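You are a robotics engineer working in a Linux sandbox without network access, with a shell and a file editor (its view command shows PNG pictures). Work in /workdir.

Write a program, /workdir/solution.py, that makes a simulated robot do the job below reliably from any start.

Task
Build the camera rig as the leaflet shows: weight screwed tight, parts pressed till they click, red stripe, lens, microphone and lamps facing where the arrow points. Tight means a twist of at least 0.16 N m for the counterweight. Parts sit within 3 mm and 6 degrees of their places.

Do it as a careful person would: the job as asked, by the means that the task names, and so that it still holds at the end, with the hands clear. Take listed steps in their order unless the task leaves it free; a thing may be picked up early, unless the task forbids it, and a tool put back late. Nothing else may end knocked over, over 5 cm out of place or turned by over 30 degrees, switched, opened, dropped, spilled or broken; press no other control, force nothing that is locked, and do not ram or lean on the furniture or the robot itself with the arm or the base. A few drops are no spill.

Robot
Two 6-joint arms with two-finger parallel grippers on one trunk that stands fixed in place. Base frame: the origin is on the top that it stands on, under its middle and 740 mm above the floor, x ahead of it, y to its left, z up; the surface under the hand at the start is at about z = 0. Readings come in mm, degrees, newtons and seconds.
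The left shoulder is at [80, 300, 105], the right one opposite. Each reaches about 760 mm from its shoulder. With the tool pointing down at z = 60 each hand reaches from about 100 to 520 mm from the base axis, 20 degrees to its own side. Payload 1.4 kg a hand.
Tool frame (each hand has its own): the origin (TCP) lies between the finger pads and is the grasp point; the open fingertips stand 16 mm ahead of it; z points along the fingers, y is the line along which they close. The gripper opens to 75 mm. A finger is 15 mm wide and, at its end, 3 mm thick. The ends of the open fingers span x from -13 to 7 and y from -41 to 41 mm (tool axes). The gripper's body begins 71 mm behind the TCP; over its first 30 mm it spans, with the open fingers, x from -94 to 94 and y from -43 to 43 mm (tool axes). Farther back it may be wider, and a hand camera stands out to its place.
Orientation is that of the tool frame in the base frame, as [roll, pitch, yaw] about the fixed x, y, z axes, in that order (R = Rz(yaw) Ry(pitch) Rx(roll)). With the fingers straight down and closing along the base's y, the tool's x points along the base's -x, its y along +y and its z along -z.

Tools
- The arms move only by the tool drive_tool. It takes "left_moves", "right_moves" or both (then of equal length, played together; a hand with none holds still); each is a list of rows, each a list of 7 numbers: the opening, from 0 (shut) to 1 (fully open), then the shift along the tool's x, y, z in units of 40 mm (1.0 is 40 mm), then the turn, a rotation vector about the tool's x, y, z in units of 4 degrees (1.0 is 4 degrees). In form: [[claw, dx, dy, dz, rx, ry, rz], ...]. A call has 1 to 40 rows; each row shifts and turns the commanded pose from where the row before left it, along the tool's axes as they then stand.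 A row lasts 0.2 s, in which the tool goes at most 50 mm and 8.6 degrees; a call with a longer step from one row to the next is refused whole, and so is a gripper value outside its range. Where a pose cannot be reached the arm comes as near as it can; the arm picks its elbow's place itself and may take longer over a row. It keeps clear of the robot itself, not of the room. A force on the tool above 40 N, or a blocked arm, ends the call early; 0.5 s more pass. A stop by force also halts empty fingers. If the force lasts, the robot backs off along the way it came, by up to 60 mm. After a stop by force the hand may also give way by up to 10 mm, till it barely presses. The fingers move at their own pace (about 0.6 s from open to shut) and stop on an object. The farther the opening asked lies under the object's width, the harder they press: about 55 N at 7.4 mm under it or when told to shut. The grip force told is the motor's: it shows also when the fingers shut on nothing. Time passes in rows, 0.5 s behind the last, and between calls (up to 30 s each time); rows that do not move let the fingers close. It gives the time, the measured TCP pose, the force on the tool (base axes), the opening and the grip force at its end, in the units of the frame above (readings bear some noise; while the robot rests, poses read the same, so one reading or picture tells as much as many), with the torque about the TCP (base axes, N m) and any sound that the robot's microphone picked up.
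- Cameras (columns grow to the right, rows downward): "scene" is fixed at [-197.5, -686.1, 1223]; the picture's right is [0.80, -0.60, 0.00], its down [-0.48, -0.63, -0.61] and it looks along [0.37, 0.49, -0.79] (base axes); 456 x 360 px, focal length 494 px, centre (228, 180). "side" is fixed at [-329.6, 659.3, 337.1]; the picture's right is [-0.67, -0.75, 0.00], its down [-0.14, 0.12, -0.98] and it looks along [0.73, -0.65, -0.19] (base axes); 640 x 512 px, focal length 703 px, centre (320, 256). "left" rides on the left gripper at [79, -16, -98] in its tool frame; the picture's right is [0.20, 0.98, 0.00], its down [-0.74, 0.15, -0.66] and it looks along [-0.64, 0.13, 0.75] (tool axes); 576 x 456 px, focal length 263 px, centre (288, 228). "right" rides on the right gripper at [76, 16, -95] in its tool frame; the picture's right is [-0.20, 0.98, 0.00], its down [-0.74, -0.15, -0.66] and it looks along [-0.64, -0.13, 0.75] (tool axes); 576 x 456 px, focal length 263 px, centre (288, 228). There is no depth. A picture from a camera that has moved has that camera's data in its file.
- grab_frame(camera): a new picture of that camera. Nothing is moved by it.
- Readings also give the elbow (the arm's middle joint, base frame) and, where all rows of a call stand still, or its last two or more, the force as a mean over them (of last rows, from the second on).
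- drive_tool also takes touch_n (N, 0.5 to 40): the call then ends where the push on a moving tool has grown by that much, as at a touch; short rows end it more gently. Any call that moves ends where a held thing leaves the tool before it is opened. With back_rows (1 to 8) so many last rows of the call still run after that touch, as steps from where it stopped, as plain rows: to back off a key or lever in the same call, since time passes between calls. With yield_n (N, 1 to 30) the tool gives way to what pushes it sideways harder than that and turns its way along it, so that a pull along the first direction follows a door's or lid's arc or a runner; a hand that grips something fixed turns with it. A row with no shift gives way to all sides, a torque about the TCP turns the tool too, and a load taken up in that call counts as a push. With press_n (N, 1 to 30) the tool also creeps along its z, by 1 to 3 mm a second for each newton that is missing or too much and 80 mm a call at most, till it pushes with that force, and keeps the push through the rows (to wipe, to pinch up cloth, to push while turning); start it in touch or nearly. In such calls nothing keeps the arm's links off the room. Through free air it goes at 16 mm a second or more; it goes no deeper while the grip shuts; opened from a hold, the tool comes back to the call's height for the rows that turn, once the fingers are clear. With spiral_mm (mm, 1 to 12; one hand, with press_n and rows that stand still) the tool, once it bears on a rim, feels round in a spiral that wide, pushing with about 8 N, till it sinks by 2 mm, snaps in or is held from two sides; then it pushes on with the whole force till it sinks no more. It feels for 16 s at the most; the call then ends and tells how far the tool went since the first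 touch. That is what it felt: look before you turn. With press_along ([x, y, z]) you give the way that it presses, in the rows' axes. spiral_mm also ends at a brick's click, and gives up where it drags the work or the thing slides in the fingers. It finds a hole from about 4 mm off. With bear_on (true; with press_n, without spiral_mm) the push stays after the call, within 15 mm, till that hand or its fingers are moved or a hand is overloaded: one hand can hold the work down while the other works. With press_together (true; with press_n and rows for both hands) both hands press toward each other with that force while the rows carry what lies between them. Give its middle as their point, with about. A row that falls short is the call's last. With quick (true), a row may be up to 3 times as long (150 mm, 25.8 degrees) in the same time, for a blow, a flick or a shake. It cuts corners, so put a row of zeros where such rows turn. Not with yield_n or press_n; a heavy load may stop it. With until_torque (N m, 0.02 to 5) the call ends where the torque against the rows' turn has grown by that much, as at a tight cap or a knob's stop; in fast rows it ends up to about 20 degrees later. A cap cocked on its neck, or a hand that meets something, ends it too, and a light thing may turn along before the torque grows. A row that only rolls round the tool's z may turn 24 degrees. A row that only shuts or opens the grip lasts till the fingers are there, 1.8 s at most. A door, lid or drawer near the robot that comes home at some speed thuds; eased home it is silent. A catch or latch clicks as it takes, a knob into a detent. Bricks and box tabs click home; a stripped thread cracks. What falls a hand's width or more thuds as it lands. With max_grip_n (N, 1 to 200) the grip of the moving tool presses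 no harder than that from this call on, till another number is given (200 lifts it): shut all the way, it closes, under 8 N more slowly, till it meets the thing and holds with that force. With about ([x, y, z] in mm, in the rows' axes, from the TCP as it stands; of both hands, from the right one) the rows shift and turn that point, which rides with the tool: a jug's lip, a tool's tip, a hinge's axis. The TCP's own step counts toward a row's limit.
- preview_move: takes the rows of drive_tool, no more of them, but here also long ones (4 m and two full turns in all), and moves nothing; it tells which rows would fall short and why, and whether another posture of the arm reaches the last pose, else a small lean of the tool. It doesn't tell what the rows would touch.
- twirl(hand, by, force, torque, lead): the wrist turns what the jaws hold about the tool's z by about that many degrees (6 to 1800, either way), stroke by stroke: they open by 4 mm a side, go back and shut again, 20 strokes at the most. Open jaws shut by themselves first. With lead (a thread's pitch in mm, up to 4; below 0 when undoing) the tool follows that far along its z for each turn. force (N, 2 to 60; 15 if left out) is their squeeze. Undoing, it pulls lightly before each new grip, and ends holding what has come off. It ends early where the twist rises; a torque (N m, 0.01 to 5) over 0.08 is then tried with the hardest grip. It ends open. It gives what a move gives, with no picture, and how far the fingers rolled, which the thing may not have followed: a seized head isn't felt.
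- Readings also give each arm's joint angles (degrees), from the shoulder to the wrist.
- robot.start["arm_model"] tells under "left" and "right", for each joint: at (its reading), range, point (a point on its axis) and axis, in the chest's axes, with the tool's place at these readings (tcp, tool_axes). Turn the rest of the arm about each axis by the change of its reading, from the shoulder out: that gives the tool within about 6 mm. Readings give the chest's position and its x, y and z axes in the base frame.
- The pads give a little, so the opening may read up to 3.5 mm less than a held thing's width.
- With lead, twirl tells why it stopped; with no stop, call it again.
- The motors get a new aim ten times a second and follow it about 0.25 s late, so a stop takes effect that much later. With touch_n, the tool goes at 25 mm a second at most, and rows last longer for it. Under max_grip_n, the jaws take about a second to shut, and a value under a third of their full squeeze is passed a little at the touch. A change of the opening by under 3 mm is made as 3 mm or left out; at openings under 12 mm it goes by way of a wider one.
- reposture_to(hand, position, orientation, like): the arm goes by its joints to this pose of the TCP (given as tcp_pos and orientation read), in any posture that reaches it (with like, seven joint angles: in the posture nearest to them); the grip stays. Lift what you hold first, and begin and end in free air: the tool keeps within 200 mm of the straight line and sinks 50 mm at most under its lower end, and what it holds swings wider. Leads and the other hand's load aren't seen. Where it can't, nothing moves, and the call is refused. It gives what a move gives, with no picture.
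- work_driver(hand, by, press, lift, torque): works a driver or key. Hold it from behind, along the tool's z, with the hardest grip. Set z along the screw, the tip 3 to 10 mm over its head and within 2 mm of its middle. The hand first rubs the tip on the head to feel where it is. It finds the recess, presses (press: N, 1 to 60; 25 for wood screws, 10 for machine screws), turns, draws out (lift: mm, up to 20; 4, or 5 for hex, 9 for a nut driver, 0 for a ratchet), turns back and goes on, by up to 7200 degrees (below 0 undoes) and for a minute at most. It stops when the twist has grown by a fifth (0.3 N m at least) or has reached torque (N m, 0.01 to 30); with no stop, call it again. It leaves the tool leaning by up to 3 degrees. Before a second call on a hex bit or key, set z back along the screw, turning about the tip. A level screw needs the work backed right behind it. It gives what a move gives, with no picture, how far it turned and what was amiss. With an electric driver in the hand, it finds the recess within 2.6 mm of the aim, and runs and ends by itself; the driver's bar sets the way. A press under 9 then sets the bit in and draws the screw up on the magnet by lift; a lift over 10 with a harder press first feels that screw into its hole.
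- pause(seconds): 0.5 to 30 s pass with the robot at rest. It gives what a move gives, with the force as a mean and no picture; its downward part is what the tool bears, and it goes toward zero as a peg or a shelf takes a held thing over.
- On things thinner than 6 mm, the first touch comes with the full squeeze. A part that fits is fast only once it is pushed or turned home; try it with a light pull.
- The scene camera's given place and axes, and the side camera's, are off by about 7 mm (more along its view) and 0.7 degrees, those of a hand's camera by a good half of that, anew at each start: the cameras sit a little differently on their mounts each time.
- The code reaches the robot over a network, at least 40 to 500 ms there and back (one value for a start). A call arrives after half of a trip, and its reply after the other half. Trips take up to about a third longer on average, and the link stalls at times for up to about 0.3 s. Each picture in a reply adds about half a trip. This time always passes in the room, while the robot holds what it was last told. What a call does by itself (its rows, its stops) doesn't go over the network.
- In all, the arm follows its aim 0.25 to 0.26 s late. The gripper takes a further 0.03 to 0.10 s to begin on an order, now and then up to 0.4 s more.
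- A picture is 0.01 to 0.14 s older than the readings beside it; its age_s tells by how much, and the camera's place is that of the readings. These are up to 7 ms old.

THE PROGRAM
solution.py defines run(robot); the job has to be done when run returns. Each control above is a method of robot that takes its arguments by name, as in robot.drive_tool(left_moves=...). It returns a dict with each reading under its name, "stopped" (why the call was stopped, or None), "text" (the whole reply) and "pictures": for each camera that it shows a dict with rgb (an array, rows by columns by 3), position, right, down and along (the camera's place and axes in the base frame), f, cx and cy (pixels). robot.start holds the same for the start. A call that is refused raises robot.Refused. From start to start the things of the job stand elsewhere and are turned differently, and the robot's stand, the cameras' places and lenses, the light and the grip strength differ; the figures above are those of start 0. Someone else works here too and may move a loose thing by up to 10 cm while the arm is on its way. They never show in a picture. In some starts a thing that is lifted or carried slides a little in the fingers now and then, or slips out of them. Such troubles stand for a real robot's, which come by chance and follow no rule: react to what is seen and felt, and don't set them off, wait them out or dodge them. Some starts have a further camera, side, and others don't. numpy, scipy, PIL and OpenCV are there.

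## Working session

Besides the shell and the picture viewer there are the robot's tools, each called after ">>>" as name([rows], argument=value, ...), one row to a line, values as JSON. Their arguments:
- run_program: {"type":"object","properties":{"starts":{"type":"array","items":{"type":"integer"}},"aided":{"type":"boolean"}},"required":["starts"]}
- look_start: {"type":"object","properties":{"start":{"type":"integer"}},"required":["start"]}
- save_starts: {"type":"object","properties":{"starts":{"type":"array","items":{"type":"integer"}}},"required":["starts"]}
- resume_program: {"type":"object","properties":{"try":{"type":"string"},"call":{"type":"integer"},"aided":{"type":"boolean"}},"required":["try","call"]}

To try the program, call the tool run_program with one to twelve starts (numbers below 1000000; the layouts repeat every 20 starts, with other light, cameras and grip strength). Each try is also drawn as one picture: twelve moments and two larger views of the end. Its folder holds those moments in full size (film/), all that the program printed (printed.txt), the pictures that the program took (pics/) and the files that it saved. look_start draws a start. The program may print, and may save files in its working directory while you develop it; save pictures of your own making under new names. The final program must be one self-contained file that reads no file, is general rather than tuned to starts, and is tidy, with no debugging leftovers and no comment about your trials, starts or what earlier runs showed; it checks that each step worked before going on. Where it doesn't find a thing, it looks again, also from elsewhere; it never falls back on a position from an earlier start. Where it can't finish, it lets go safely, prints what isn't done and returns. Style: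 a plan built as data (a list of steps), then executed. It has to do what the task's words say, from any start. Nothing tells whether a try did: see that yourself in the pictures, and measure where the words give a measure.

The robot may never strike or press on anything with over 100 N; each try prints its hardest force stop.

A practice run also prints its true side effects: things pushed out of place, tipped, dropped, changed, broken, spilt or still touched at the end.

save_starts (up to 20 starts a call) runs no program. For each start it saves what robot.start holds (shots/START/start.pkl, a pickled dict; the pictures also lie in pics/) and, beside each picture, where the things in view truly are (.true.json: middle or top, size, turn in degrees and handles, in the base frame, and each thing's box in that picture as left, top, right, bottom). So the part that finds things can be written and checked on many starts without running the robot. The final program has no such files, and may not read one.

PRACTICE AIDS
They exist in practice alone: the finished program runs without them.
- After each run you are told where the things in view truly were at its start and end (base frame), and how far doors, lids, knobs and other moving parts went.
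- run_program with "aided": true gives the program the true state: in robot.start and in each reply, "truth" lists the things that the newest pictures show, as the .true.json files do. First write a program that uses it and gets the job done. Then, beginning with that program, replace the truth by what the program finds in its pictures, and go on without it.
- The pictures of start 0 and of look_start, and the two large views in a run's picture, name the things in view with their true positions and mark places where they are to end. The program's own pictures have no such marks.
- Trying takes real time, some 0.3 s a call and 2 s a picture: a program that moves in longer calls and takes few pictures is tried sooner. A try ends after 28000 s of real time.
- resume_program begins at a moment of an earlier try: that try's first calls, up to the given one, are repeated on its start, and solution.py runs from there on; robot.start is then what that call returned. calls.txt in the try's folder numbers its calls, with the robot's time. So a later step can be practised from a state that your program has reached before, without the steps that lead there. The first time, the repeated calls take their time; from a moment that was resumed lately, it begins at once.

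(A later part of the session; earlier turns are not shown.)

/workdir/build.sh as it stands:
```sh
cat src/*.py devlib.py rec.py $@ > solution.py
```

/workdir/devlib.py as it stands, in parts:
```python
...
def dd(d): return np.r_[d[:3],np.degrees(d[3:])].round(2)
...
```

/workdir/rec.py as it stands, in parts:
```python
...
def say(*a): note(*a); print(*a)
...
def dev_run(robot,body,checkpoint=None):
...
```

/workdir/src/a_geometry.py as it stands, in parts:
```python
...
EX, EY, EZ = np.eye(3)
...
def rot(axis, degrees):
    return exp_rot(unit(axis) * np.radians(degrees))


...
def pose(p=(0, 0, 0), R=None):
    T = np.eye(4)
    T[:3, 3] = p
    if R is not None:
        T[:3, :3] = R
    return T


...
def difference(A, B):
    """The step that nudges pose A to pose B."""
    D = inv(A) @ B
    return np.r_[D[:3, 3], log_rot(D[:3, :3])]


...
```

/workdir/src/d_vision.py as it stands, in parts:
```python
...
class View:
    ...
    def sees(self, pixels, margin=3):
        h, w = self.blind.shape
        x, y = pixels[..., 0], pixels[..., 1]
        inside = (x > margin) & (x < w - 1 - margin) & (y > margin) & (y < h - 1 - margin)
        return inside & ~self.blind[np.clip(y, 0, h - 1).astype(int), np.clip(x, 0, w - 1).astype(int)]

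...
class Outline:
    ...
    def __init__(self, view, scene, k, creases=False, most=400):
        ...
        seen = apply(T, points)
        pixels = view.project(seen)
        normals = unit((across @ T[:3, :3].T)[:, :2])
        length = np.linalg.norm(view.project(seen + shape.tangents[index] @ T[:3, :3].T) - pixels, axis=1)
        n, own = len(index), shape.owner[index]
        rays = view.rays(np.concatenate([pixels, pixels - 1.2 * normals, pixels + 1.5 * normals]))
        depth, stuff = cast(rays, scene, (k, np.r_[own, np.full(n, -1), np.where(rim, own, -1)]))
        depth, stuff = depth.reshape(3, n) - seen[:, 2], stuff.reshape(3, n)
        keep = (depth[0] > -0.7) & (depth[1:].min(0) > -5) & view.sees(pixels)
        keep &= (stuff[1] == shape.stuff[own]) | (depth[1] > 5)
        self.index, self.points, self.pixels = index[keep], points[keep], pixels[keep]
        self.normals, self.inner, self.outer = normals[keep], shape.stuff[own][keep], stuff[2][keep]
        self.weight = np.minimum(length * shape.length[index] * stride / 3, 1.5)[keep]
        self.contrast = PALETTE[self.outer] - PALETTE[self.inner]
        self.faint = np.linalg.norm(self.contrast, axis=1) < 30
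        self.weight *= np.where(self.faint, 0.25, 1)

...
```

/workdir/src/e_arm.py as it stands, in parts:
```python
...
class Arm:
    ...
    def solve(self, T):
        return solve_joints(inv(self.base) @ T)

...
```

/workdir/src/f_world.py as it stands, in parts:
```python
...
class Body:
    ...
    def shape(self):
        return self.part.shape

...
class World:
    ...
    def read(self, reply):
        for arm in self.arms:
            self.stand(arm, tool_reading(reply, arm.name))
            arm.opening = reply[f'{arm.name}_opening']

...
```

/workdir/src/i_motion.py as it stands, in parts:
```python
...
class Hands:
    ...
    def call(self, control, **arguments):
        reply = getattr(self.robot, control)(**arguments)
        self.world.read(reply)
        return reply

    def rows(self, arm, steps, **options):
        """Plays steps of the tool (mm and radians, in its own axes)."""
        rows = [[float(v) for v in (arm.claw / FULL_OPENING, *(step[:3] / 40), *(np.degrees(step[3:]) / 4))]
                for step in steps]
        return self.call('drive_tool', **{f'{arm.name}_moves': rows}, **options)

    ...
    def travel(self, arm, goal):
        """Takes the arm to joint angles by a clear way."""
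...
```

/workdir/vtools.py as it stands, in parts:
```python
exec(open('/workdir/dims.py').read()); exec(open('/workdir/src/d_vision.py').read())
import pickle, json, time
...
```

View /workdir/v/a.png

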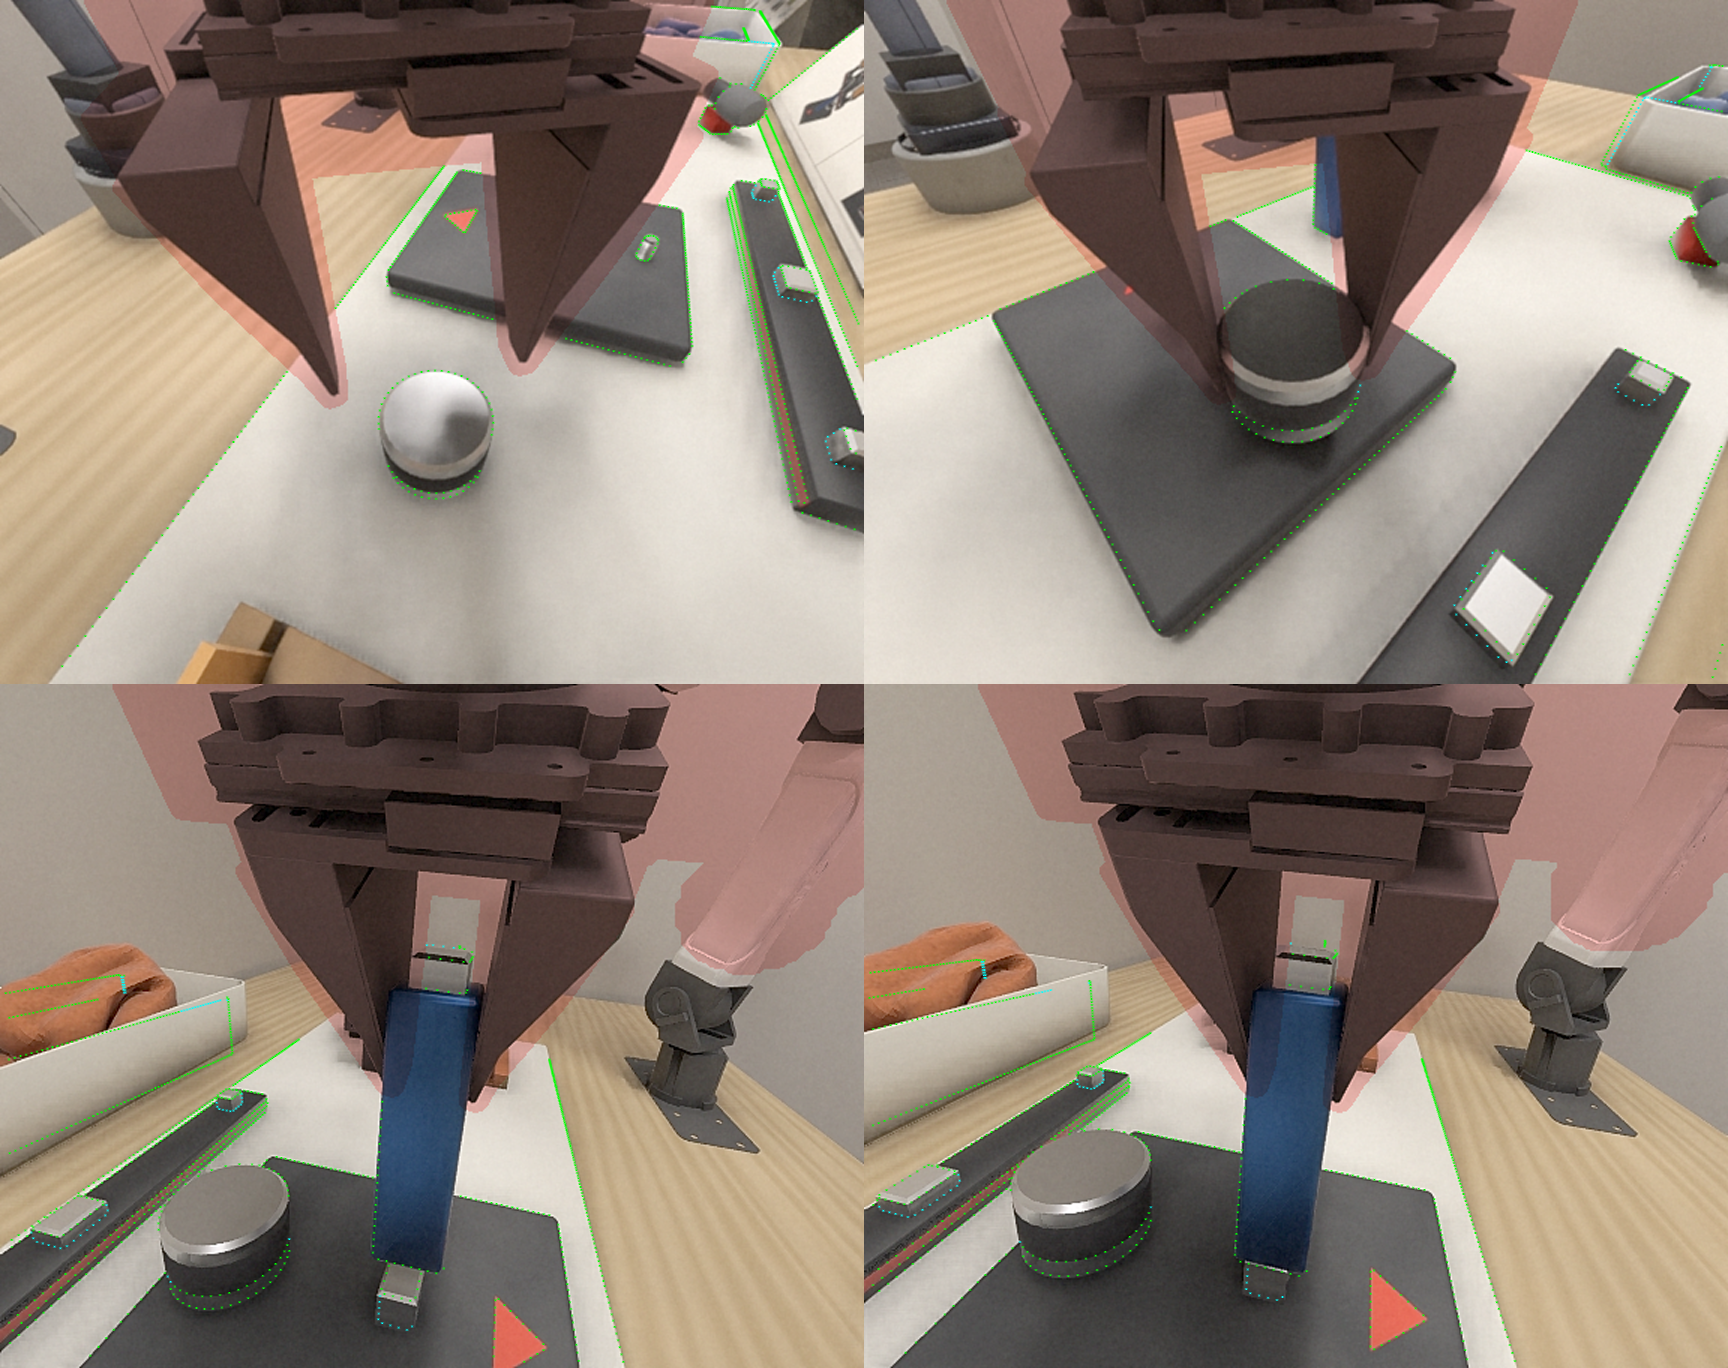

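```bash
cd /workdir && python - <<'EOF'
p='/workdir/src/d_vision.py'; s=open(p).read()
s=s.replace('''        keep = (depth[0] > -0.7) & (depth[1:].min(0) > -5) & view.sees(pixels)
        keep &= (stuff[1] == shape.stuff[own]) | (depth[1] > 5)
''','''        keep = (depth[0] > -0.7) & (depth[2] > -5) & view.sees(pixels)
        keep &= (stuff[1] == shape.stuff[own]) | (depth[1] > 5)
''')
open(p,'w').write(s)
EOF
cat > x3.py <<'EOF'
def body(job,mark):
    w,h=job.world,job.hands; a=w.arms[0]; a.claw=30
    T=pose((303,35,135),rot(EX,-30)@rot(EZ,-90)@rot(EY,180))
    q=a.solve(T); say(q.round()); h.travel(a,q); out=[]
    def step(d,n=1,tag='',**k):
        before=a.reading; R=a.reading[:3,:3]
        r=h.rows(a,[np.r_[R.T@np.array(d,float)/n,0,0,0]]*n,**k)
        say(tag,d,n,'moved',(a.reading[:3,3]-before[:3,3]).round(1),'rot',dd(difference(before,a.reading))[3:].round(1),'F',r['left_contact_force'])
    for i in range(3): step((0,0,0))
    for i in range(2): r=h.call('pause',seconds=1); say('pause',r['left_tcp_pos'])
    for i in range(6): step((.4,0,0))
    for i in range(6): step((-.4,0,0))
    for i in range(5): step((0,0,-.4))
    for i in range(4): step((0,0,0),3)
    for i in range(3):
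        step((0,0,10),4); step((0,0,-10),8)
    for i in range(3):
        step((0,0,10),4); step((0,0,-10),2)
def run(robot): dev_run(robot,body,'/workdir/runs/008_start1/ck_0.pkl')
EOF
bash build.sh x3.py
```

```text
(no output)
```

>>> resume_program(try="008_start1", call=40)

```text
start 1: the program ran to its end; ended at 158 s after 39 calls; force stops 0; side effects: none; picture: runs/009_start1/film.png
truly, at the start (base frame, mm): rig foot middle [318.0, 30.0, 28.0], turned -90.0 degrees; lamp filter middle [273.0, -260.0, 49.0], turned -90.0 degrees; lamp filter middle [323.0, -260.0, 49.0], turned -90.0 degrees; counterweight middle [297.0, -137.0, 26.0], turned -16.0 degrees; column middle [268.0, 170.0, 65.0], turned -90.0 degrees; cross rail middle [465.0, 30.0, 24.0], turned -90.0 degrees; camera middle [270.0, 262.0, 47.0], turned 16.0 degrees; microphone middle [455.0, 319.0, 33.0], turned 24.0 degrees; video lamp middle [391.0, -220.0, 58.0], turned 176.0 degrees; video lamp middle [438.0, -300.0, 58.0], turned -86.0 degrees; filter stand middle [298.0, -260.0, 18.0], turned -90.0 degrees; green napkin middle [434.0, -478.0, 20.0], its own corners [[363.0, -566.0, 6.0], [509.0, -558.0, 6.0], [512.0, -422.0, 7.0], [354.0, -428.0, 5.0]], 27% lying open; camera rig leaflet middle [627.0, 259.0, 133.0], turned -90.0 degrees; napkin tub middle [433.0, -545.0, 30.0], turned -90.0 degrees; prep board middle [353.0, 30.0, 5.0], turned -90.0 degrees; towel tub middle [433.0, 575.0, 30.0], turned -90.0 degrees
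truly, at the end (base frame, mm): rig foot middle [318.0, 30.0, 28.0], turned -90.0 degrees; lamp filter middle [273.0, -260.0, 49.0], turned -90.0 degrees; lamp filter middle [323.0, -260.0, 49.0], turned -90.0 degrees; counterweight middle [297.0, -137.0, 26.0], turned -16.0 degrees; column middle [268.0, 170.0, 65.0], turned -90.0 degrees; cross rail middle [465.0, 30.0, 24.0], turned -90.0 degrees; camera middle [270.0, 262.0, 47.0], turned 16.0 degrees; microphone middle [455.0, 319.0, 33.0], turned 24.0 degrees; video lamp middle [391.0, -220.0, 58.0], turned 176.0 degrees; video lamp middle [438.0, -300.0, 58.0], turned -86.0 degrees; prep board middle [353.0, 30.0, 5.0], turned -90.0 degrees; green napkin middle [434.0, -478.0, 20.0], its own corners [[363.0, -566.0, 6.0], [509.0, -558.0, 6.0], [512.0, -422.0, 7.0], [354.0, -428.0, 5.0]], 27% lying open; napkin tub middle [433.0, -545.0, 30.0], turned -90.0 degrees; red napkin middle [433.0, -611.0, 20.0], its own corners [[355.0, -664.0, 23.0], [513.0, -670.0, 7.0], [512.0, -547.0, 5.0], [358.0, -548.0, 10.0]], 24% lying open; filter stand middle [298.0, -260.0, 18.0], turned -90.0 degrees; orange t-shirt middle [641.0, -125.0, 40.0], its own corners (two of the hem, then the upper outer ends) [[661.0, -75.0, 5.0], [657.0, -140.0, 6.0], [662.0, -210.0, 5.0], [600.0, -59.0, 5.0]], the middle of its top edge [649.0, -177.0, 52.0], 17% lying open
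1.5, -0.1]
pause [306.3, 45.4, 129.8]
pause [306.4, 45.4, 129.8]
 (0.4, 0, 0) 1 moved [ 0.7  0.4 -0.7] rot [ 0.1 -0.  -0.1] F [-1.6, 0.1, 1.9]
 (0.4, 0, 0) 1 moved [-0.3 -0.7  0.2] rot [-0.   0.   0.2] F [-1.8, 1.3, -0.8]
 (0.4, 0, 0) 1 moved [0. 0. 0.] rot [0. 0. 0.] F [-0.2, 1.3, -1.1]
 (0.4, 0, 0) 1 moved [1.3 0.4 0.1] rot [0. 0. 0.] F [-2.2, 1.1, -0.3]
 (0.4, 0, 0) 1 moved [ 0.  -0.1  0. ] rot [0. 0. 0.] F [-2.5, 1.3, -0.8]
 (0.4, 0, 0) 1 moved [ 0.8 -1.   0. ] rot [-0.1 -0.  -0.1] F [-2.4, 1.5, -1.1]
 (-0.4, 0, 0) 1 moved [0. 0. 0.] rot [0. 0. 0.] F [-1.8, 0.6, -0.7]
 (-0.4, 0, 0) 1 moved [0.  0.  0.1] rot [0. 0. 0.] F [-2.4, 1.3, -0.7]
 (-0.4, 0, 0) 1 moved [-0.8  0.1 -1.1] rot [0.1 0.1 0.1] F [1.5, -1.1, 0.8]
 (-0.4, 0, 0) 1 moved [0. 0. 0.] rot [0. 0. 0.] F [1.5, -0.9, 1.0]
 (-0.4, 0, 0) 1 moved [-0.9  0.2 -0.3] rot [ 0.1 -0.   0. ] F [2.3, -1.7, 0.9]
 (-0.4, 0, 0) 1 moved [0.1 0.2 0.1] rot [0. 0. 0.] F [0.9, -0.6, -0.7]
 (0, 0, -0.4) 1 moved [ 0.1  0.1 -0.3] rot [0. 0. 0.] F [1.7, -1.9, 0.6]
 (0, 0, -0.4) 1 moved [ 0.   0.3 -0.5] rot [0. 0. 0.] F [2.3, -1.6, 0.2]
 (0, 0, -0.4) 1 moved [0. 0. 0.] rot [0. 0. 0.] F [2.1, -1.1, 0.4]
 (0, 0, -0.4) 1 moved [-0.2  0.4 -0.4] rot [-0.  -0.  -0.1] F [2.7, -1.1, 0.9]
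 (0, 0, -0.4) 1 moved [0. 0. 0.] rot [0. 0. 0.] F [2.1, -1.6, 1.4]
 (0, 0, 0) 3 moved [0. 0. 0.] rot [0. 0. 0.] F [2.0, -0.5, 0.6]
 (0, 0, 0) 3 moved [-0.1  0.   0. ] rot [0. 0. 0.] F [1.8, -1.3, 1.0]
 (0, 0, 0) 3 moved [ 0.   0.  -0.1] rot [0. 0. 0.] F [1.8, -0.3, 1.3]
 (0, 0, 0) 3 moved [0. 0. 0.] rot [0. 0. 0.] F [2.0, -1.4, 1.3]
 (0, 0, 10) 4 moved [-0.2 -1.   8.7] rot [-0.1 -0.2  0.2] F [-0.8, 1.1, -1.2]
 (0, 0, -10) 8 moved [-0.1  1.3 -8.9] rot [ 0.1  0.2 -0.2] F [0.5, -0.7, 0.8]
 (0, 0, 10) 4 moved [ 0.4 -0.7  8.6] rot [-0.1 -0.2  0.2] F [-1.4, 1.3, -2.1]
 (0, 0, -10) 8 moved [ 0.1  0.1 -9. ] rot [ 0.   0.1 -0.1] F [1.2, 0.0, 0.7]
 (0, 0, 10) 4 moved [ 0.9 -0.4  8.9] rot [-0.  -0.1  0.1] F [-2.1, 1.9, -2.6]
 (0, 0, -10) 8 moved [-0.7  1.5 -8.8] rot [ 0.2  0.3 -0.1] F [2.2, -1.0, 1.0]
 (0, 0, 10) 4 moved [ 1.  -0.7  8.5] rot [-0.2 -0.2  0. ] F [-0.7, 1.0, -1.9]
 (0, 0, -10) 2 moved [-0.9  0.8 -9.4] rot [ 0.2  0.2 -0. ] F [2.3, -1.3, 1.4]
 (0, 0, 10) 4 moved [0.5 0.  8.5] rot [-0.1 -0.4  0. ] F [-0.6, -0.5, -2.0]
 (0, 0, -10) 2 moved [-0.1  0.1 -8. ] rot [0.  0.  0.1] F [2.8, -0.7, 2.4]
 (0, 0, 10) 4 moved [ 0.5 -0.7  8.1] rot [-0.2 -0.1  0.1] F [-1.9, 0.9, -1.3]
 (0, 0, -10) 2 moved [ 0.1  0.1 -9.4] rot [ 0.2  0.1 -0.1] F [0.4, -0.9, 1.2]
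```

```bash
cd /workdir && ls && wc -l src/*.py && cat build.sh && cat src/a_geometry.py src/b_shapes.py
```

```text
ba.py
build.sh
build0.sh
crop.py
devlib.py
dims.py
e1.py
e2.py
kin.py
lib0.py
lib1.py
load.py
mont.py
o1.txt
o2.txt
pics
rec.py
rp.py
runs
shots
solution.py
src
start0
t1.py
t10.py
t11.py
t12.py
t13.py
t14.py
t15.py
t16.py
t17.py
t2.py
t3.py
t4.py
t5.py
t6.py
t7.py
t8.py
t9.py
truthworld.py
v
vtools.py
x1.py
x2.py
x3.py
  126 src/a_geometry.py
  165 src/b_shapes.py
  129 src/c_parts.py
  185 src/d_vision.py
  209 src/e_arm.py
  188 src/f_world.py
  229 src/g_search.py
  148 src/h_planning.py
   81 src/i_motion.py
   85 src/j_eyes.py
  166 src/k_legs.py
  220 src/l_job.py
 1931 total
cat src/*.py devlib.py rec.py $@ > solution.py
import itertools

import cv2
import numpy as np
from scipy import ndimage
from scipy.spatial.transform import Rotation

# ---------------------------------------------------------------- geometry

EX, EY, EZ = np.eye(3)


def unit(v):
    v = np.asarray(v, float)
    return v / np.maximum(np.linalg.norm(v, axis=-1, keepdims=True), 1e-12)


def norm(v):
    return float(np.linalg.norm(v))


def cross(a, b):
    a, b = np.asarray(a), np.asarray(b)
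    return np.stack([a[..., 1] * b[..., 2] - a[..., 2] * b[..., 1],
                     a[..., 2] * b[..., 0] - a[..., 0] * b[..., 2],
                     a[..., 0] * b[..., 1] - a[..., 1] * b[..., 0]], -1)


def exp_rot(w):
    """Rotation matrix of a rotation vector (radians)."""
    return cv2.Rodrigues(np.asarray(w, float))[0]


def log_rot(R):
    """Rotation vector (radians) of a rotation matrix."""
    return Rotation.from_matrix(R).as_rotvec()


def rot(axis, degrees):
    return exp_rot(unit(axis) * np.radians(degrees))


def angle_between(a, b):
    return float(np.degrees(np.arccos(np.clip(unit(a) @ unit(b), -1, 1))))


def turn_between(a, b):
    """The least rotation that takes direction a to direction b."""
    axis = cross(unit(a), unit(b))
    return rot(axis, angle_between(a, b)) if norm(axis) > 1e-9 else np.eye(3)


def pose(p=(0, 0, 0), R=None):
    T = np.eye(4)
    T[:3, 3] = p
    if R is not None:
        T[:3, :3] = R
    return T


def inv(T):
    return pose(-T[:3, :3].T @ T[:3, 3], T[:3, :3].T)


def apply(T, points):
    return np.asarray(points, float) @ T[:3, :3].T + T[:3, 3]


def shifted(T, by):
    return pose(T[:3, 3] + by, T[:3, :3])


def turned(T, R, about):
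    """The pose T after the rotation R about a point, both in the outer frame."""
    return pose(about + R @ (T[:3, 3] - about), R @ T[:3, :3])


def nudged(T, step):
    """The pose T after a small shift and turn (6 numbers) in its own axes."""
    return T @ pose(step[:3], exp_rot(step[3:]))


def difference(A, B):
    """The step that nudges pose A to pose B."""
    D = inv(A) @ B
    return np.r_[D[:3, 3], log_rot(D[:3, :3])]


def gap(A, B):
    """Distance (mm) and angle (degrees) between two poses."""
    d = difference(A, B)
    return norm(d[:3]), float(np.degrees(norm(d[3:])))


def between(A, B, share):
    return nudged(A, difference(A, B) * share)


def adjoint(T):
    """Maps a step in the axes of T to the same step in the outer frame."""
    R, (x, y, z) = T[:3, :3], T[:3, 3]
    A = np.zeros((6, 6))
    A[:3, :3] = A[3:, 3:] = R
    A[:3, 3:] = np.array([[0, -z, y], [z, 0, -x], [-y, x, 0]]) @ R
    return A


def spread(mm, degrees):
    """Six standard deviations of a pose, from those of its place and of its turn."""
    return np.r_[np.broadcast_to(mm, 3), np.radians(np.broadcast_to(degrees, 3))]


def carried(T, balls):
    """Balls (x, y, z, radius) as they lie at each of the poses T."""
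    moved = np.empty(T.shape[:-2] + balls.shape, np.float32)
    moved[..., :3] = balls[:, :3] @ np.swapaxes(T[..., :3, :3], -1, -2) + T[..., None, :3, 3]
    moved[..., 3] = balls[:, 3]
    return moved


def apart(first, second):
    """The least gap between two sets of balls, or between each pair of many."""
    a, b = np.float32(first), np.float32(second)
    squares = ((a[..., :3] ** 2).sum(-1)[..., None] + (b[..., :3] ** 2).sum(-1)[..., None, :]
               - 2 * a[..., :3] @ np.swapaxes(b[..., :3], -1, -2))
    return (np.sqrt(np.maximum(squares, 0)) - a[..., 3:] - b[..., None, :, 3]).min((-1, -2))


# ---------------------------------------------------------------- shapes

COLOURS = {
    'other': (170, 145, 110), 'white': (205, 200, 192), 'black': (45, 45, 45),
    'steel': (165, 162, 158), 'blue': (25, 60, 115), 'red': (175, 40, 32),
    'orange': (180, 112, 48), 'brown': (125, 85, 48), 'foam': (88, 88, 88),
    'panel': (150, 140, 118), 'mirror': (55, 55, 55), 'hand': (45, 45, 45),
    'plastic': (170, 168, 168), 'cloth': (100, 80, 80), 'print': (205, 200, 192),
}
STUFF = {name: i for i, name in enumerate(COLOURS)}
PALETTE = np.array(list(COLOURS.values()), np.float32)
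TELLING = [STUFF[name] for name in ('black', 'white', 'blue', 'foam', 'orange', 'print', 'cloth')]
DIRECTIONS = np.array([(np.sqrt(1 - z * z) * np.cos(2.4 * k), np.sqrt(1 - z * z) * np.sin(2.4 * k), z)
                       for k, z in enumerate(np.linspace(-0.997, 0.997, 300))])


class Solid:
    """A convex solid through rings of corners, swollen by a rounding radius."""

    def __init__(self, rings, stuff, rounding=0.0):
        self.corners = np.concatenate(rings).astype(float)
        self.stuff, self.rounding = STUFF[stuff], rounding
        n, m = len(rings[0]), len(rings)
        faces = [list(range(n)), list(range((m - 1) * n, m * n))]
        faces += [[k * n + i, k * n + (i + 1) % n, (k + 1) * n + (i + 1) % n, (k + 1) * n + i]
                  for k in range(m - 1) for i in range(n)]
        middle, planes, sides = self.corners.mean(0), [], {}
        for f, face in enumerate(faces):
            ring = self.corners[face]
            normal = unit(cross(ring, np.roll(ring, -1, 0)).sum(0))
            normal *= np.sign(normal @ (ring.mean(0) - middle))
            planes.append([*normal, (ring @ normal).max() + rounding])
            for a, b in zip(face, np.roll(face, -1)):
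                sides.setdefault((min(a, b), max(a, b)), []).append(f)
        self.faces, self.planes = faces, np.array(planes)
        self.edges = np.array([[*ends, *pair] for ends, pair in sides.items()])

    def swollen(self, face, normal):
        """The corners of a face, moved out to the rounded surface."""
        ring = self.corners[face]
        return ring + self.rounding * (normal + 0.7 * np.sign(np.round(ring - ring.mean(0), 6)))


def box(x, y, z, stuff, rounding=0.0):
    """A box between the given limits; a single number is a width about zero."""
    (x0, x1), (y0, y1), (z0, z1) = [
        np.add((-s / 2, s / 2) if np.isscalar(s) else s, (rounding, -rounding)) for s in (x, y, z)]
    return Solid([[(x0, y0, h), (x1, y0, h), (x1, y1, h), (x0, y1, h)] for h in (z0, z1)],
                 stuff, rounding)


def lathe(profile, stuff, at=(0, 0), axis='z', sides=24):
    """A round solid about z or y from (place along the axis, radius) pairs."""
    t = np.arange(sides) * 2 * np.pi / sides
    grow = 1 / np.cos(np.pi / sides) ** 0.67
    rings = [np.c_[at[0] + grow * r * np.cos(t), at[1] + grow * r * np.sin(t), np.full(sides, s)]
             for s, r in profile]
    return Solid([r[:, [0, 2, 1]] if axis == 'y' else r for r in rings], stuff)


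def peg(x, y, z, width, depth, chamfer=1.5):
    """A steel peg between two heights: its sides mirror the dark ground, its cap is bright."""
    rings = [[(x + sx * (width / 2 - c), y + sy * (depth / 2 - c), z[1] - chamfer + c)
              for sx, sy in ((-1, -1), (1, -1), (1, 1), (-1, 1))] for c in (0, chamfer)]
    return [box((x - width / 2, x + width / 2), (y - depth / 2, y + depth / 2),
                (z[0], z[1] - chamfer), 'mirror'), Solid(rings, 'steel')]


class Shape:
    """A rigid set of solids, with sample points along their edges."""

    def __init__(self, solids, spacing=3.0):
        self.solids = solids
        self.planes = np.concatenate([s.planes for s in solids])
        self.first = np.cumsum([0] + [len(s.planes) for s in solids[:-1]])
        self.stuff = np.array([s.stuff for s in solids])
        self.corners = np.concatenate([s.corners for s in solids])
        self.lows = np.array([s.corners.min(0) - s.rounding for s in solids])
        self.highs = np.array([s.corners.max(0) + s.rounding for s in solids])
        self.low, self.high = self.lows.min(0), self.highs.max(0)
        self.middle, self.radius = (self.low + self.high) / 2, norm(self.high - self.low) / 2
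        rows, offset = [], 0
        for k, s in enumerate(solids):
            for a, b, f, g in s.edges:
                length = norm(s.corners[b] - s.corners[a])
                if length > 0.8:
                    count = max(1, int(length / spacing))
                    rows += [(a + offset, b + offset, (i + 0.5) / count, self.first[k] + f,
                              self.first[k] + g, k, s.rounding, length / count) for i in range(count)]
            offset += len(s.corners)
        rows = np.array(rows)
        self.ends, self.share = rows[:, :2].astype(int), rows[:, 2:3]
        a, b = self.corners[self.ends.T]
        self.points, self.tangents = a + (b - a) * self.share, unit(b - a)
        self.left, self.right = self.planes[rows[:, 3:5].astype(int).T, :3]
        self.owner, self.rounding, self.length = rows[:, 5].astype(int), rows[:, 6], rows[:, 7]
        self.sharp = (self.left * self.right).sum(1) < 0.5
        self.rims = self.points + self.rounding[:, None] * unit(self.left + self.right)

    def entries(self, origin, rays):
        """How far along each ray it enters each solid (inf where it misses)."""
        slope = rays.astype(np.float32) @ self.planes[:, :3].T.astype(np.float32)
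        slope[slope == 0] = 1e-9
        t = (self.planes[:, 3] - self.planes[:, :3] @ origin).astype(np.float32) / slope
        enter = np.maximum.reduceat(np.where(slope < 0, t, -np.inf), self.first, 1)
        leave = np.minimum.reduceat(np.where(slope > 0, t, np.inf), self.first, 1)
        return np.where((enter < leave) & (enter > 0), enter, np.inf)

    def clearance(self, points):
        """A lower bound of each point's distance from the shape (negative inside)."""
        height = points @ self.planes[:, :3].T - self.planes[:, 3]
        beyond = np.maximum(self.lows - points[:, None], points[:, None] - self.highs).max(2)
        return np.maximum(np.maximum.reduceat(height, self.first, 1), beyond).min(1)


class Skin:
    """Even sample points on a shape's surface, with the area each shows to each direction.

    For each direction there is also a halo of points just outside the silhouette."""

    def __init__(self, shape, count=160):
        chance = np.random.default_rng(0)
        points, normals, stuff = [], [], []
        density = 15 * count / shape.radius ** 2 / 6
        for solid in shape.solids:
            for plane, face in zip(solid.planes, solid.faces):
                ring = solid.swollen(face, plane[:3])
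                for a, b in zip(ring[1:], ring[2:]):
                    many = chance.poisson(density * norm(cross(a - ring[0], b - ring[0])) / 2)
                    points += list(chance.dirichlet((1, 1, 1), many) @ np.array([ring[0], a, b]))
                    normals += [plane[:3]] * many
                    stuff += [solid.stuff] * many
        points, normals, stuff = np.array(points), np.array(normals), np.array(stuff)
        outer = shape.clearance(points + 0.1 * normals) > 0
        points, normals, stuff = points[outer], normals[outer], stuff[outer]
        features = np.c_[points, 0.2 * shape.radius * normals, 0.3 * shape.radius * stuff]
        features[stuff == STUFF['red'], :3] *= 2.5
        chosen, distance, nearest = [0], np.full(len(points), np.inf), np.zeros(len(points), int)
        for k in range(count):
            new = np.linalg.norm(features - features[chosen[-1]], axis=1)
            nearest[new < distance], distance = k, np.minimum(new, distance)
            chosen.append(distance.argmax())
        chosen, area = chosen[:-1], np.bincount(nearest, minlength=count) / density
        self.points = np.array([points[nearest == k].mean(0) for k in range(count)])
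        self.normals, self.stuff = normals[chosen], stuff[chosen]
        self.areas = np.zeros((len(DIRECTIONS), count), np.float32)
        for row, direction in zip(self.areas, DIRECTIONS):
            eye = shape.middle + 1e4 * direction
            open_to_view = shape.entries(eye, points[chosen] - eye).min(1) > 1 - 1e-4
            row[:] = area * np.maximum(self.normals @ direction, 0) * open_to_view
        self.halos = np.array([halo(shape, direction) for direction in DIRECTIONS], np.float32)
        self.main = np.bincount(self.stuff, self.areas.sum(0) * np.isin(self.stuff, TELLING)).argmax()


def halo(shape, direction, count=48):
    rim = np.flatnonzero((shape.left @ direction > 0) != (shape.right @ direction > 0))
    across = cross(shape.tangents[rim], direction)
    length = np.linalg.norm(across, axis=1) * shape.length[rim]
    across = unit(across * (across * (shape.left + shape.right)[rim]).sum(1)[:, None])
    offset = np.array([2, 4, 7])[np.arange(len(rim)) % 3] * np.sqrt(shape.radius / 50) + shape.rounding[rim]
    points, eye = shape.points[rim] + offset[:, None] * across, shape.middle + 1e4 * direction
    total = np.cumsum(length * np.isinf(shape.entries(eye, points - eye)).all(1))
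    return points[np.searchsorted(total, (np.arange(count) + 0.5) / count * total[-1])]
```

```bash
cd /workdir && cat src/c_parts.py
```

```text
# ---------------------------------------------------------------- the things on the table

BOARD_TOP = 10.0
SLOTS = ((0, -25, 4), (0, 25, 4))


class Grip:
    """A way to pinch a part: the pads' middle, the axis they close along and the width there."""

    def __init__(self, point, axis, width, cost=0.0, shallow=(0, 4, 8), step=15):
        self.point, self.axis, self.width = np.array(point, float), axis, width
        self.cost, self.shallow, self.step = cost, shallow, step

    def opening(self, room):
        """How far to open the fingers, given the room that the narrowest opening would leave outside them."""
        return min(self.width + np.clip(room + 4, 8, 24), FULL_OPENING)

    def poses(self):
        """Tool poses in the part's frame, all round the closing axis, each with its cost."""
        for tilt, flip, back in itertools.product(np.arange(-180, 180, self.step), (1, -1), self.shallow):
            z, y = rot(self.axis, tilt) @ -EZ, flip * self.axis
            yield (pose(self.point - back * z, np.c_[cross(y, z), y, z]),
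                   self.cost + 0.08 * back + 0.5 * (min(abs(tilt), 90) / 60) ** 2)


class Part:
    """A kind of thing, in its own frame: x is its width, -y its front, z = 0 its underside."""

    def __init__(self, solids, grips=(), turns=1, guards=None):
        """turns is its symmetry about z. guards stand for a roughly known thing when keeping clear of it."""
        self.shape = Shape(solids)
        self.symmetries = np.array([pose(R=rot(EZ, 360 * k / turns)) for k in range(turns)])
        self.exact = guards is None
        self.boxes = guards or [(pose(), s.corners.min(0), s.corners.max(0), s.rounding) for s in solids]
        self.skin = Skin(self.shape)
        points = np.r_[self.skin.points, self.shape.rims[::8], self.shape.corners[::1 + len(self.shape.corners) // 60]]
        self.balls = np.pad(np.maximum(points, (-np.inf, -np.inf, 0)), ((0, 0), (0, 1)))
        grasps = [(grip, T, cost) for grip in grips for T, cost in grip.poses() if self.admits(grip, T, -T[:3, 2])]
        self.rises = np.array([self.admits(grip, T, EZ) for grip, T, _ in grasps])
        self.grips = [grip for grip, _, _ in grasps]
        self.grasps = np.array([T for _, T, _ in grasps])
        self.costs = np.array([cost for _, _, cost in grasps])

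    def admits(self, grip, T, way):
        """Whether the hand can come to this grasp from a direction and shut without meeting the part elsewhere."""
        for opening, back in ((grip.width + 5, 0), *((grip.opening(room), back) for room in (0, 20) for back in (15, 35))):
            balls = carried(shifted(T, back * way), hand_balls(opening))
            if (self.shape.clearance(balls[:, :3]) - balls[:, 3]).min() < 1.5:
                return False
        return True

    def nearest_grasp(self, hold):
        """The like pose and the grasp that come nearest to a pose of the tool."""
        off = self.symmetries[:, None] @ self.grasps - hold
        off = np.linalg.norm(off[..., :3, 3], axis=-1) + 60 * np.linalg.norm(off[..., :3, :3], axis=(-1, -2))
        return np.unravel_index(off.argmin(), off.shape)

    def room_beside(self, hold, grip):
        """For each grasp, the gap between that hand and another one that has the part at a pose."""
        other, room = carried(hold, hand_balls(grip.opening(6))), np.full(len(self.grasps), -1.0)
        for own in dict.fromkeys(self.grips):
            index = np.flatnonzero([own is each for each in self.grips] & (self.grasps[:, :3, 2] @ hold[:3, 2] < 0.3))
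            room[index] = apart(carried(self.grasps[index], hand_balls(own.opening(6))), other)
        return np.minimum(room, 15)


def pane(y, z):
    """A filter with its tab, standing at y and z."""
    return [box(62, (y - 2, y + 2), (z, z + 54.4), 'orange'), box(23.4, (y - 2, y + 2), (z + 54.4, z + 69.8), 'orange')]


def tub(length):
    walls = [box(length - 16, sorted((side * 76, side * 82)), (0, 62), 'plastic') for side in (-1, 1)]
    walls += [box(sorted((side * (length / 2 - 7), side * (length / 2 - 1))), 150, (0, 62), 'plastic') for side in (-1, 1)]
    guards = [(pose(), (-x, -y, 0), (x, y, z), 5) for x, y, z in
              ((length / 2, 70, 68), (length / 2 - 13, 83, 68), (length / 2 - 45, 60, 118))]
    return Part([*walls, box(length - 30, 140, (0, 42), 'cloth')], turns=2, guards=guards)


def leaflet():
    face = Solid([[(x, 0, 0), (x, 150, 265), (x, 153, 263), (x, 4, 0)] for x in (-210, 210)], 'print')
    return Part([face], guards=[(pose(R=rot(EX, -29.5)), (-210, 0, 0), (210, 60, 305), 8)])


def make_parts():
    arrow = [[(0, -76.6, z), (16.3, -55.5, z), (-16.3, -55.5, z)] for z in (16.8, 17.2)]
    channels = [box(sorted((side * x0, side * x1)), (-12.3, y), (40.3, 87.8), 'black')
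                for side in (-1, 1) for x0, x1, y in ((31.8, 35, -3.8), (27, 31.8, -9.5))]
    stand = [box(80, 84, (0, 4), 'brown'), box(80, (-42, -27.3), (4, 16), 'brown'),
             box(80, (27.3, 42), (4, 16), 'brown'), box(80, 45.4, (4, 16), 'brown')]
    return {
        'board': Part([box(799, 299, (0, BOARD_TOP), 'white', 2)], turns=2),
        'foot': Part([box(149.6, 179.6, (-1, 17), 'black', 3.6), *peg(0, -15, (17, 35.3), 14, 14),
                      lathe([(17, 4.3), (30, 4.3), (31, 3.3)], 'steel', (0, 62), sides=12), Solid(arrow, 'red')]),
        'weight': Part([lathe([(0, 23), (1, 24), (30, 24), (32, 22)], 'steel'),
                        lathe([(8.2, 24.2), (24, 24.2)], 'black')],
                       [Grip((0, 0, 20), EY, 48, shallow=(0, 6))], turns=24),
        'column': Part([box(25.6, 25.6, (0, 99.4), 'blue', 0.8), *peg(0, 0, (99.4, 109.7), 16, 16)],
                       [Grip((0, 0, 78), EY, 26, shallow=(0, 7))], turns=4),
        'rail': Part([box(280, 30, (-0.3, 16.1), 'black', 2.4), *peg(0, 0, (16.1, 24.5), 21.5, 15.8),
                      *peg(115, 0, (16.1, 27.8), 12, 12), *peg(-115, 0, (16.1, 27.8), 12, 12),
                      box(278.6, (-15.2, -14.8), (5.8, 10.2), 'red')],
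                     [Grip((0, 0, 17), EY, 30, shallow=(1.5, 4, 7))]),
        'camera': Part([box(100, (-20.3, 19.5), (0, 65.4), 'black', 4.5), *peg(0, -0.4, (65.4, 73.5), 12, 12),
                        lathe([(65.4, 7.8), (70.2, 7.8)], 'mirror', (35.4, 1.6), sides=16),
                        lathe([(70.2, 7.8), (71.2, 6.8)], 'steel', (35.4, 1.6), sides=16),
                        lathe([(65.4, 3.9), (68.4, 3.9)], 'red', (-36, -4.5), sides=12),
                        lathe([(-20.3, 24.7), (-58, 24.7)], 'black', (8.2, 34.4), 'y'),
                        lathe([(-54, 25), (-51.4, 25)], 'red', (8.2, 34.4), 'y')],
                       [Grip((-33, 0, 50), EY, 40, shallow=(0, 8)), Grip((8.2, -38, 38), EX, 50, 0.5, shallow=(0,))]),
        'microphone': Part([box(21.4, 29, (0, 19), 'red', 1),
                            lathe([(-44.3, 10.7), (-37.4, 14.8), (-3.3, 14.8)], 'foam', (0, 29.8), 'y', 16),
                            lathe([(-3.3, 10.4), (31.4, 10.4)], 'black', (0, 29.8), 'y', 16)],
                           [Grip((0, -12, 30), EX, 30, shallow=(0, 6)), Grip((0, 10, 26), EX, 21, shallow=(0, 6))]),
        'lamp': Part([box(27.5, 27.5, (0, 40.3), 'black', 1.5), box(69.8, (-3.8, 11.9), (40.3, 96), 'black', 1.8),
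                      box(58.6, (-4.2, -3.8), (44.3, 91.8), 'panel'), *channels,
                      box(70, (-12.3, -3.8), (40.3, 43.8), 'black')],
                     [Grip((0, 4, 84), EY, 16, shallow=(0, 6)), Grip((0, 0, 20), EX, 27.5, 0.3, shallow=(0, 6)),
                      Grip((0, 0, 20), EY, 27.5, 0.3, shallow=(0, 6)), Grip((0, 2, 72), EX, 70, 1.5, shallow=(0, 8))]),
        'filter': Part(pane(0, 0),
                       [Grip((0, 0, 67), EY, 4, shallow=(0, 4), step=7.5), Grip((0, 0, 68), EX, 23.4, shallow=(4, 8), step=7.5),
                        Grip((24, 0, 40), EY, 4, shallow=(0,), step=7.5), Grip((0, 0, 6), EY, 4, shallow=(0,)),
                        Grip((0, 0, 42), EX, 62, 0.5, shallow=(4,), step=7.5)], turns=2),
        'stand': Part(stand, turns=2),
        'full stand': Part(stand + [solid for slot in SLOTS for solid in pane(*slot[1:])], turns=2),
        'leaflet': leaflet(), 'long tub': tub(280), 'short tub': tub(220),
    }
```

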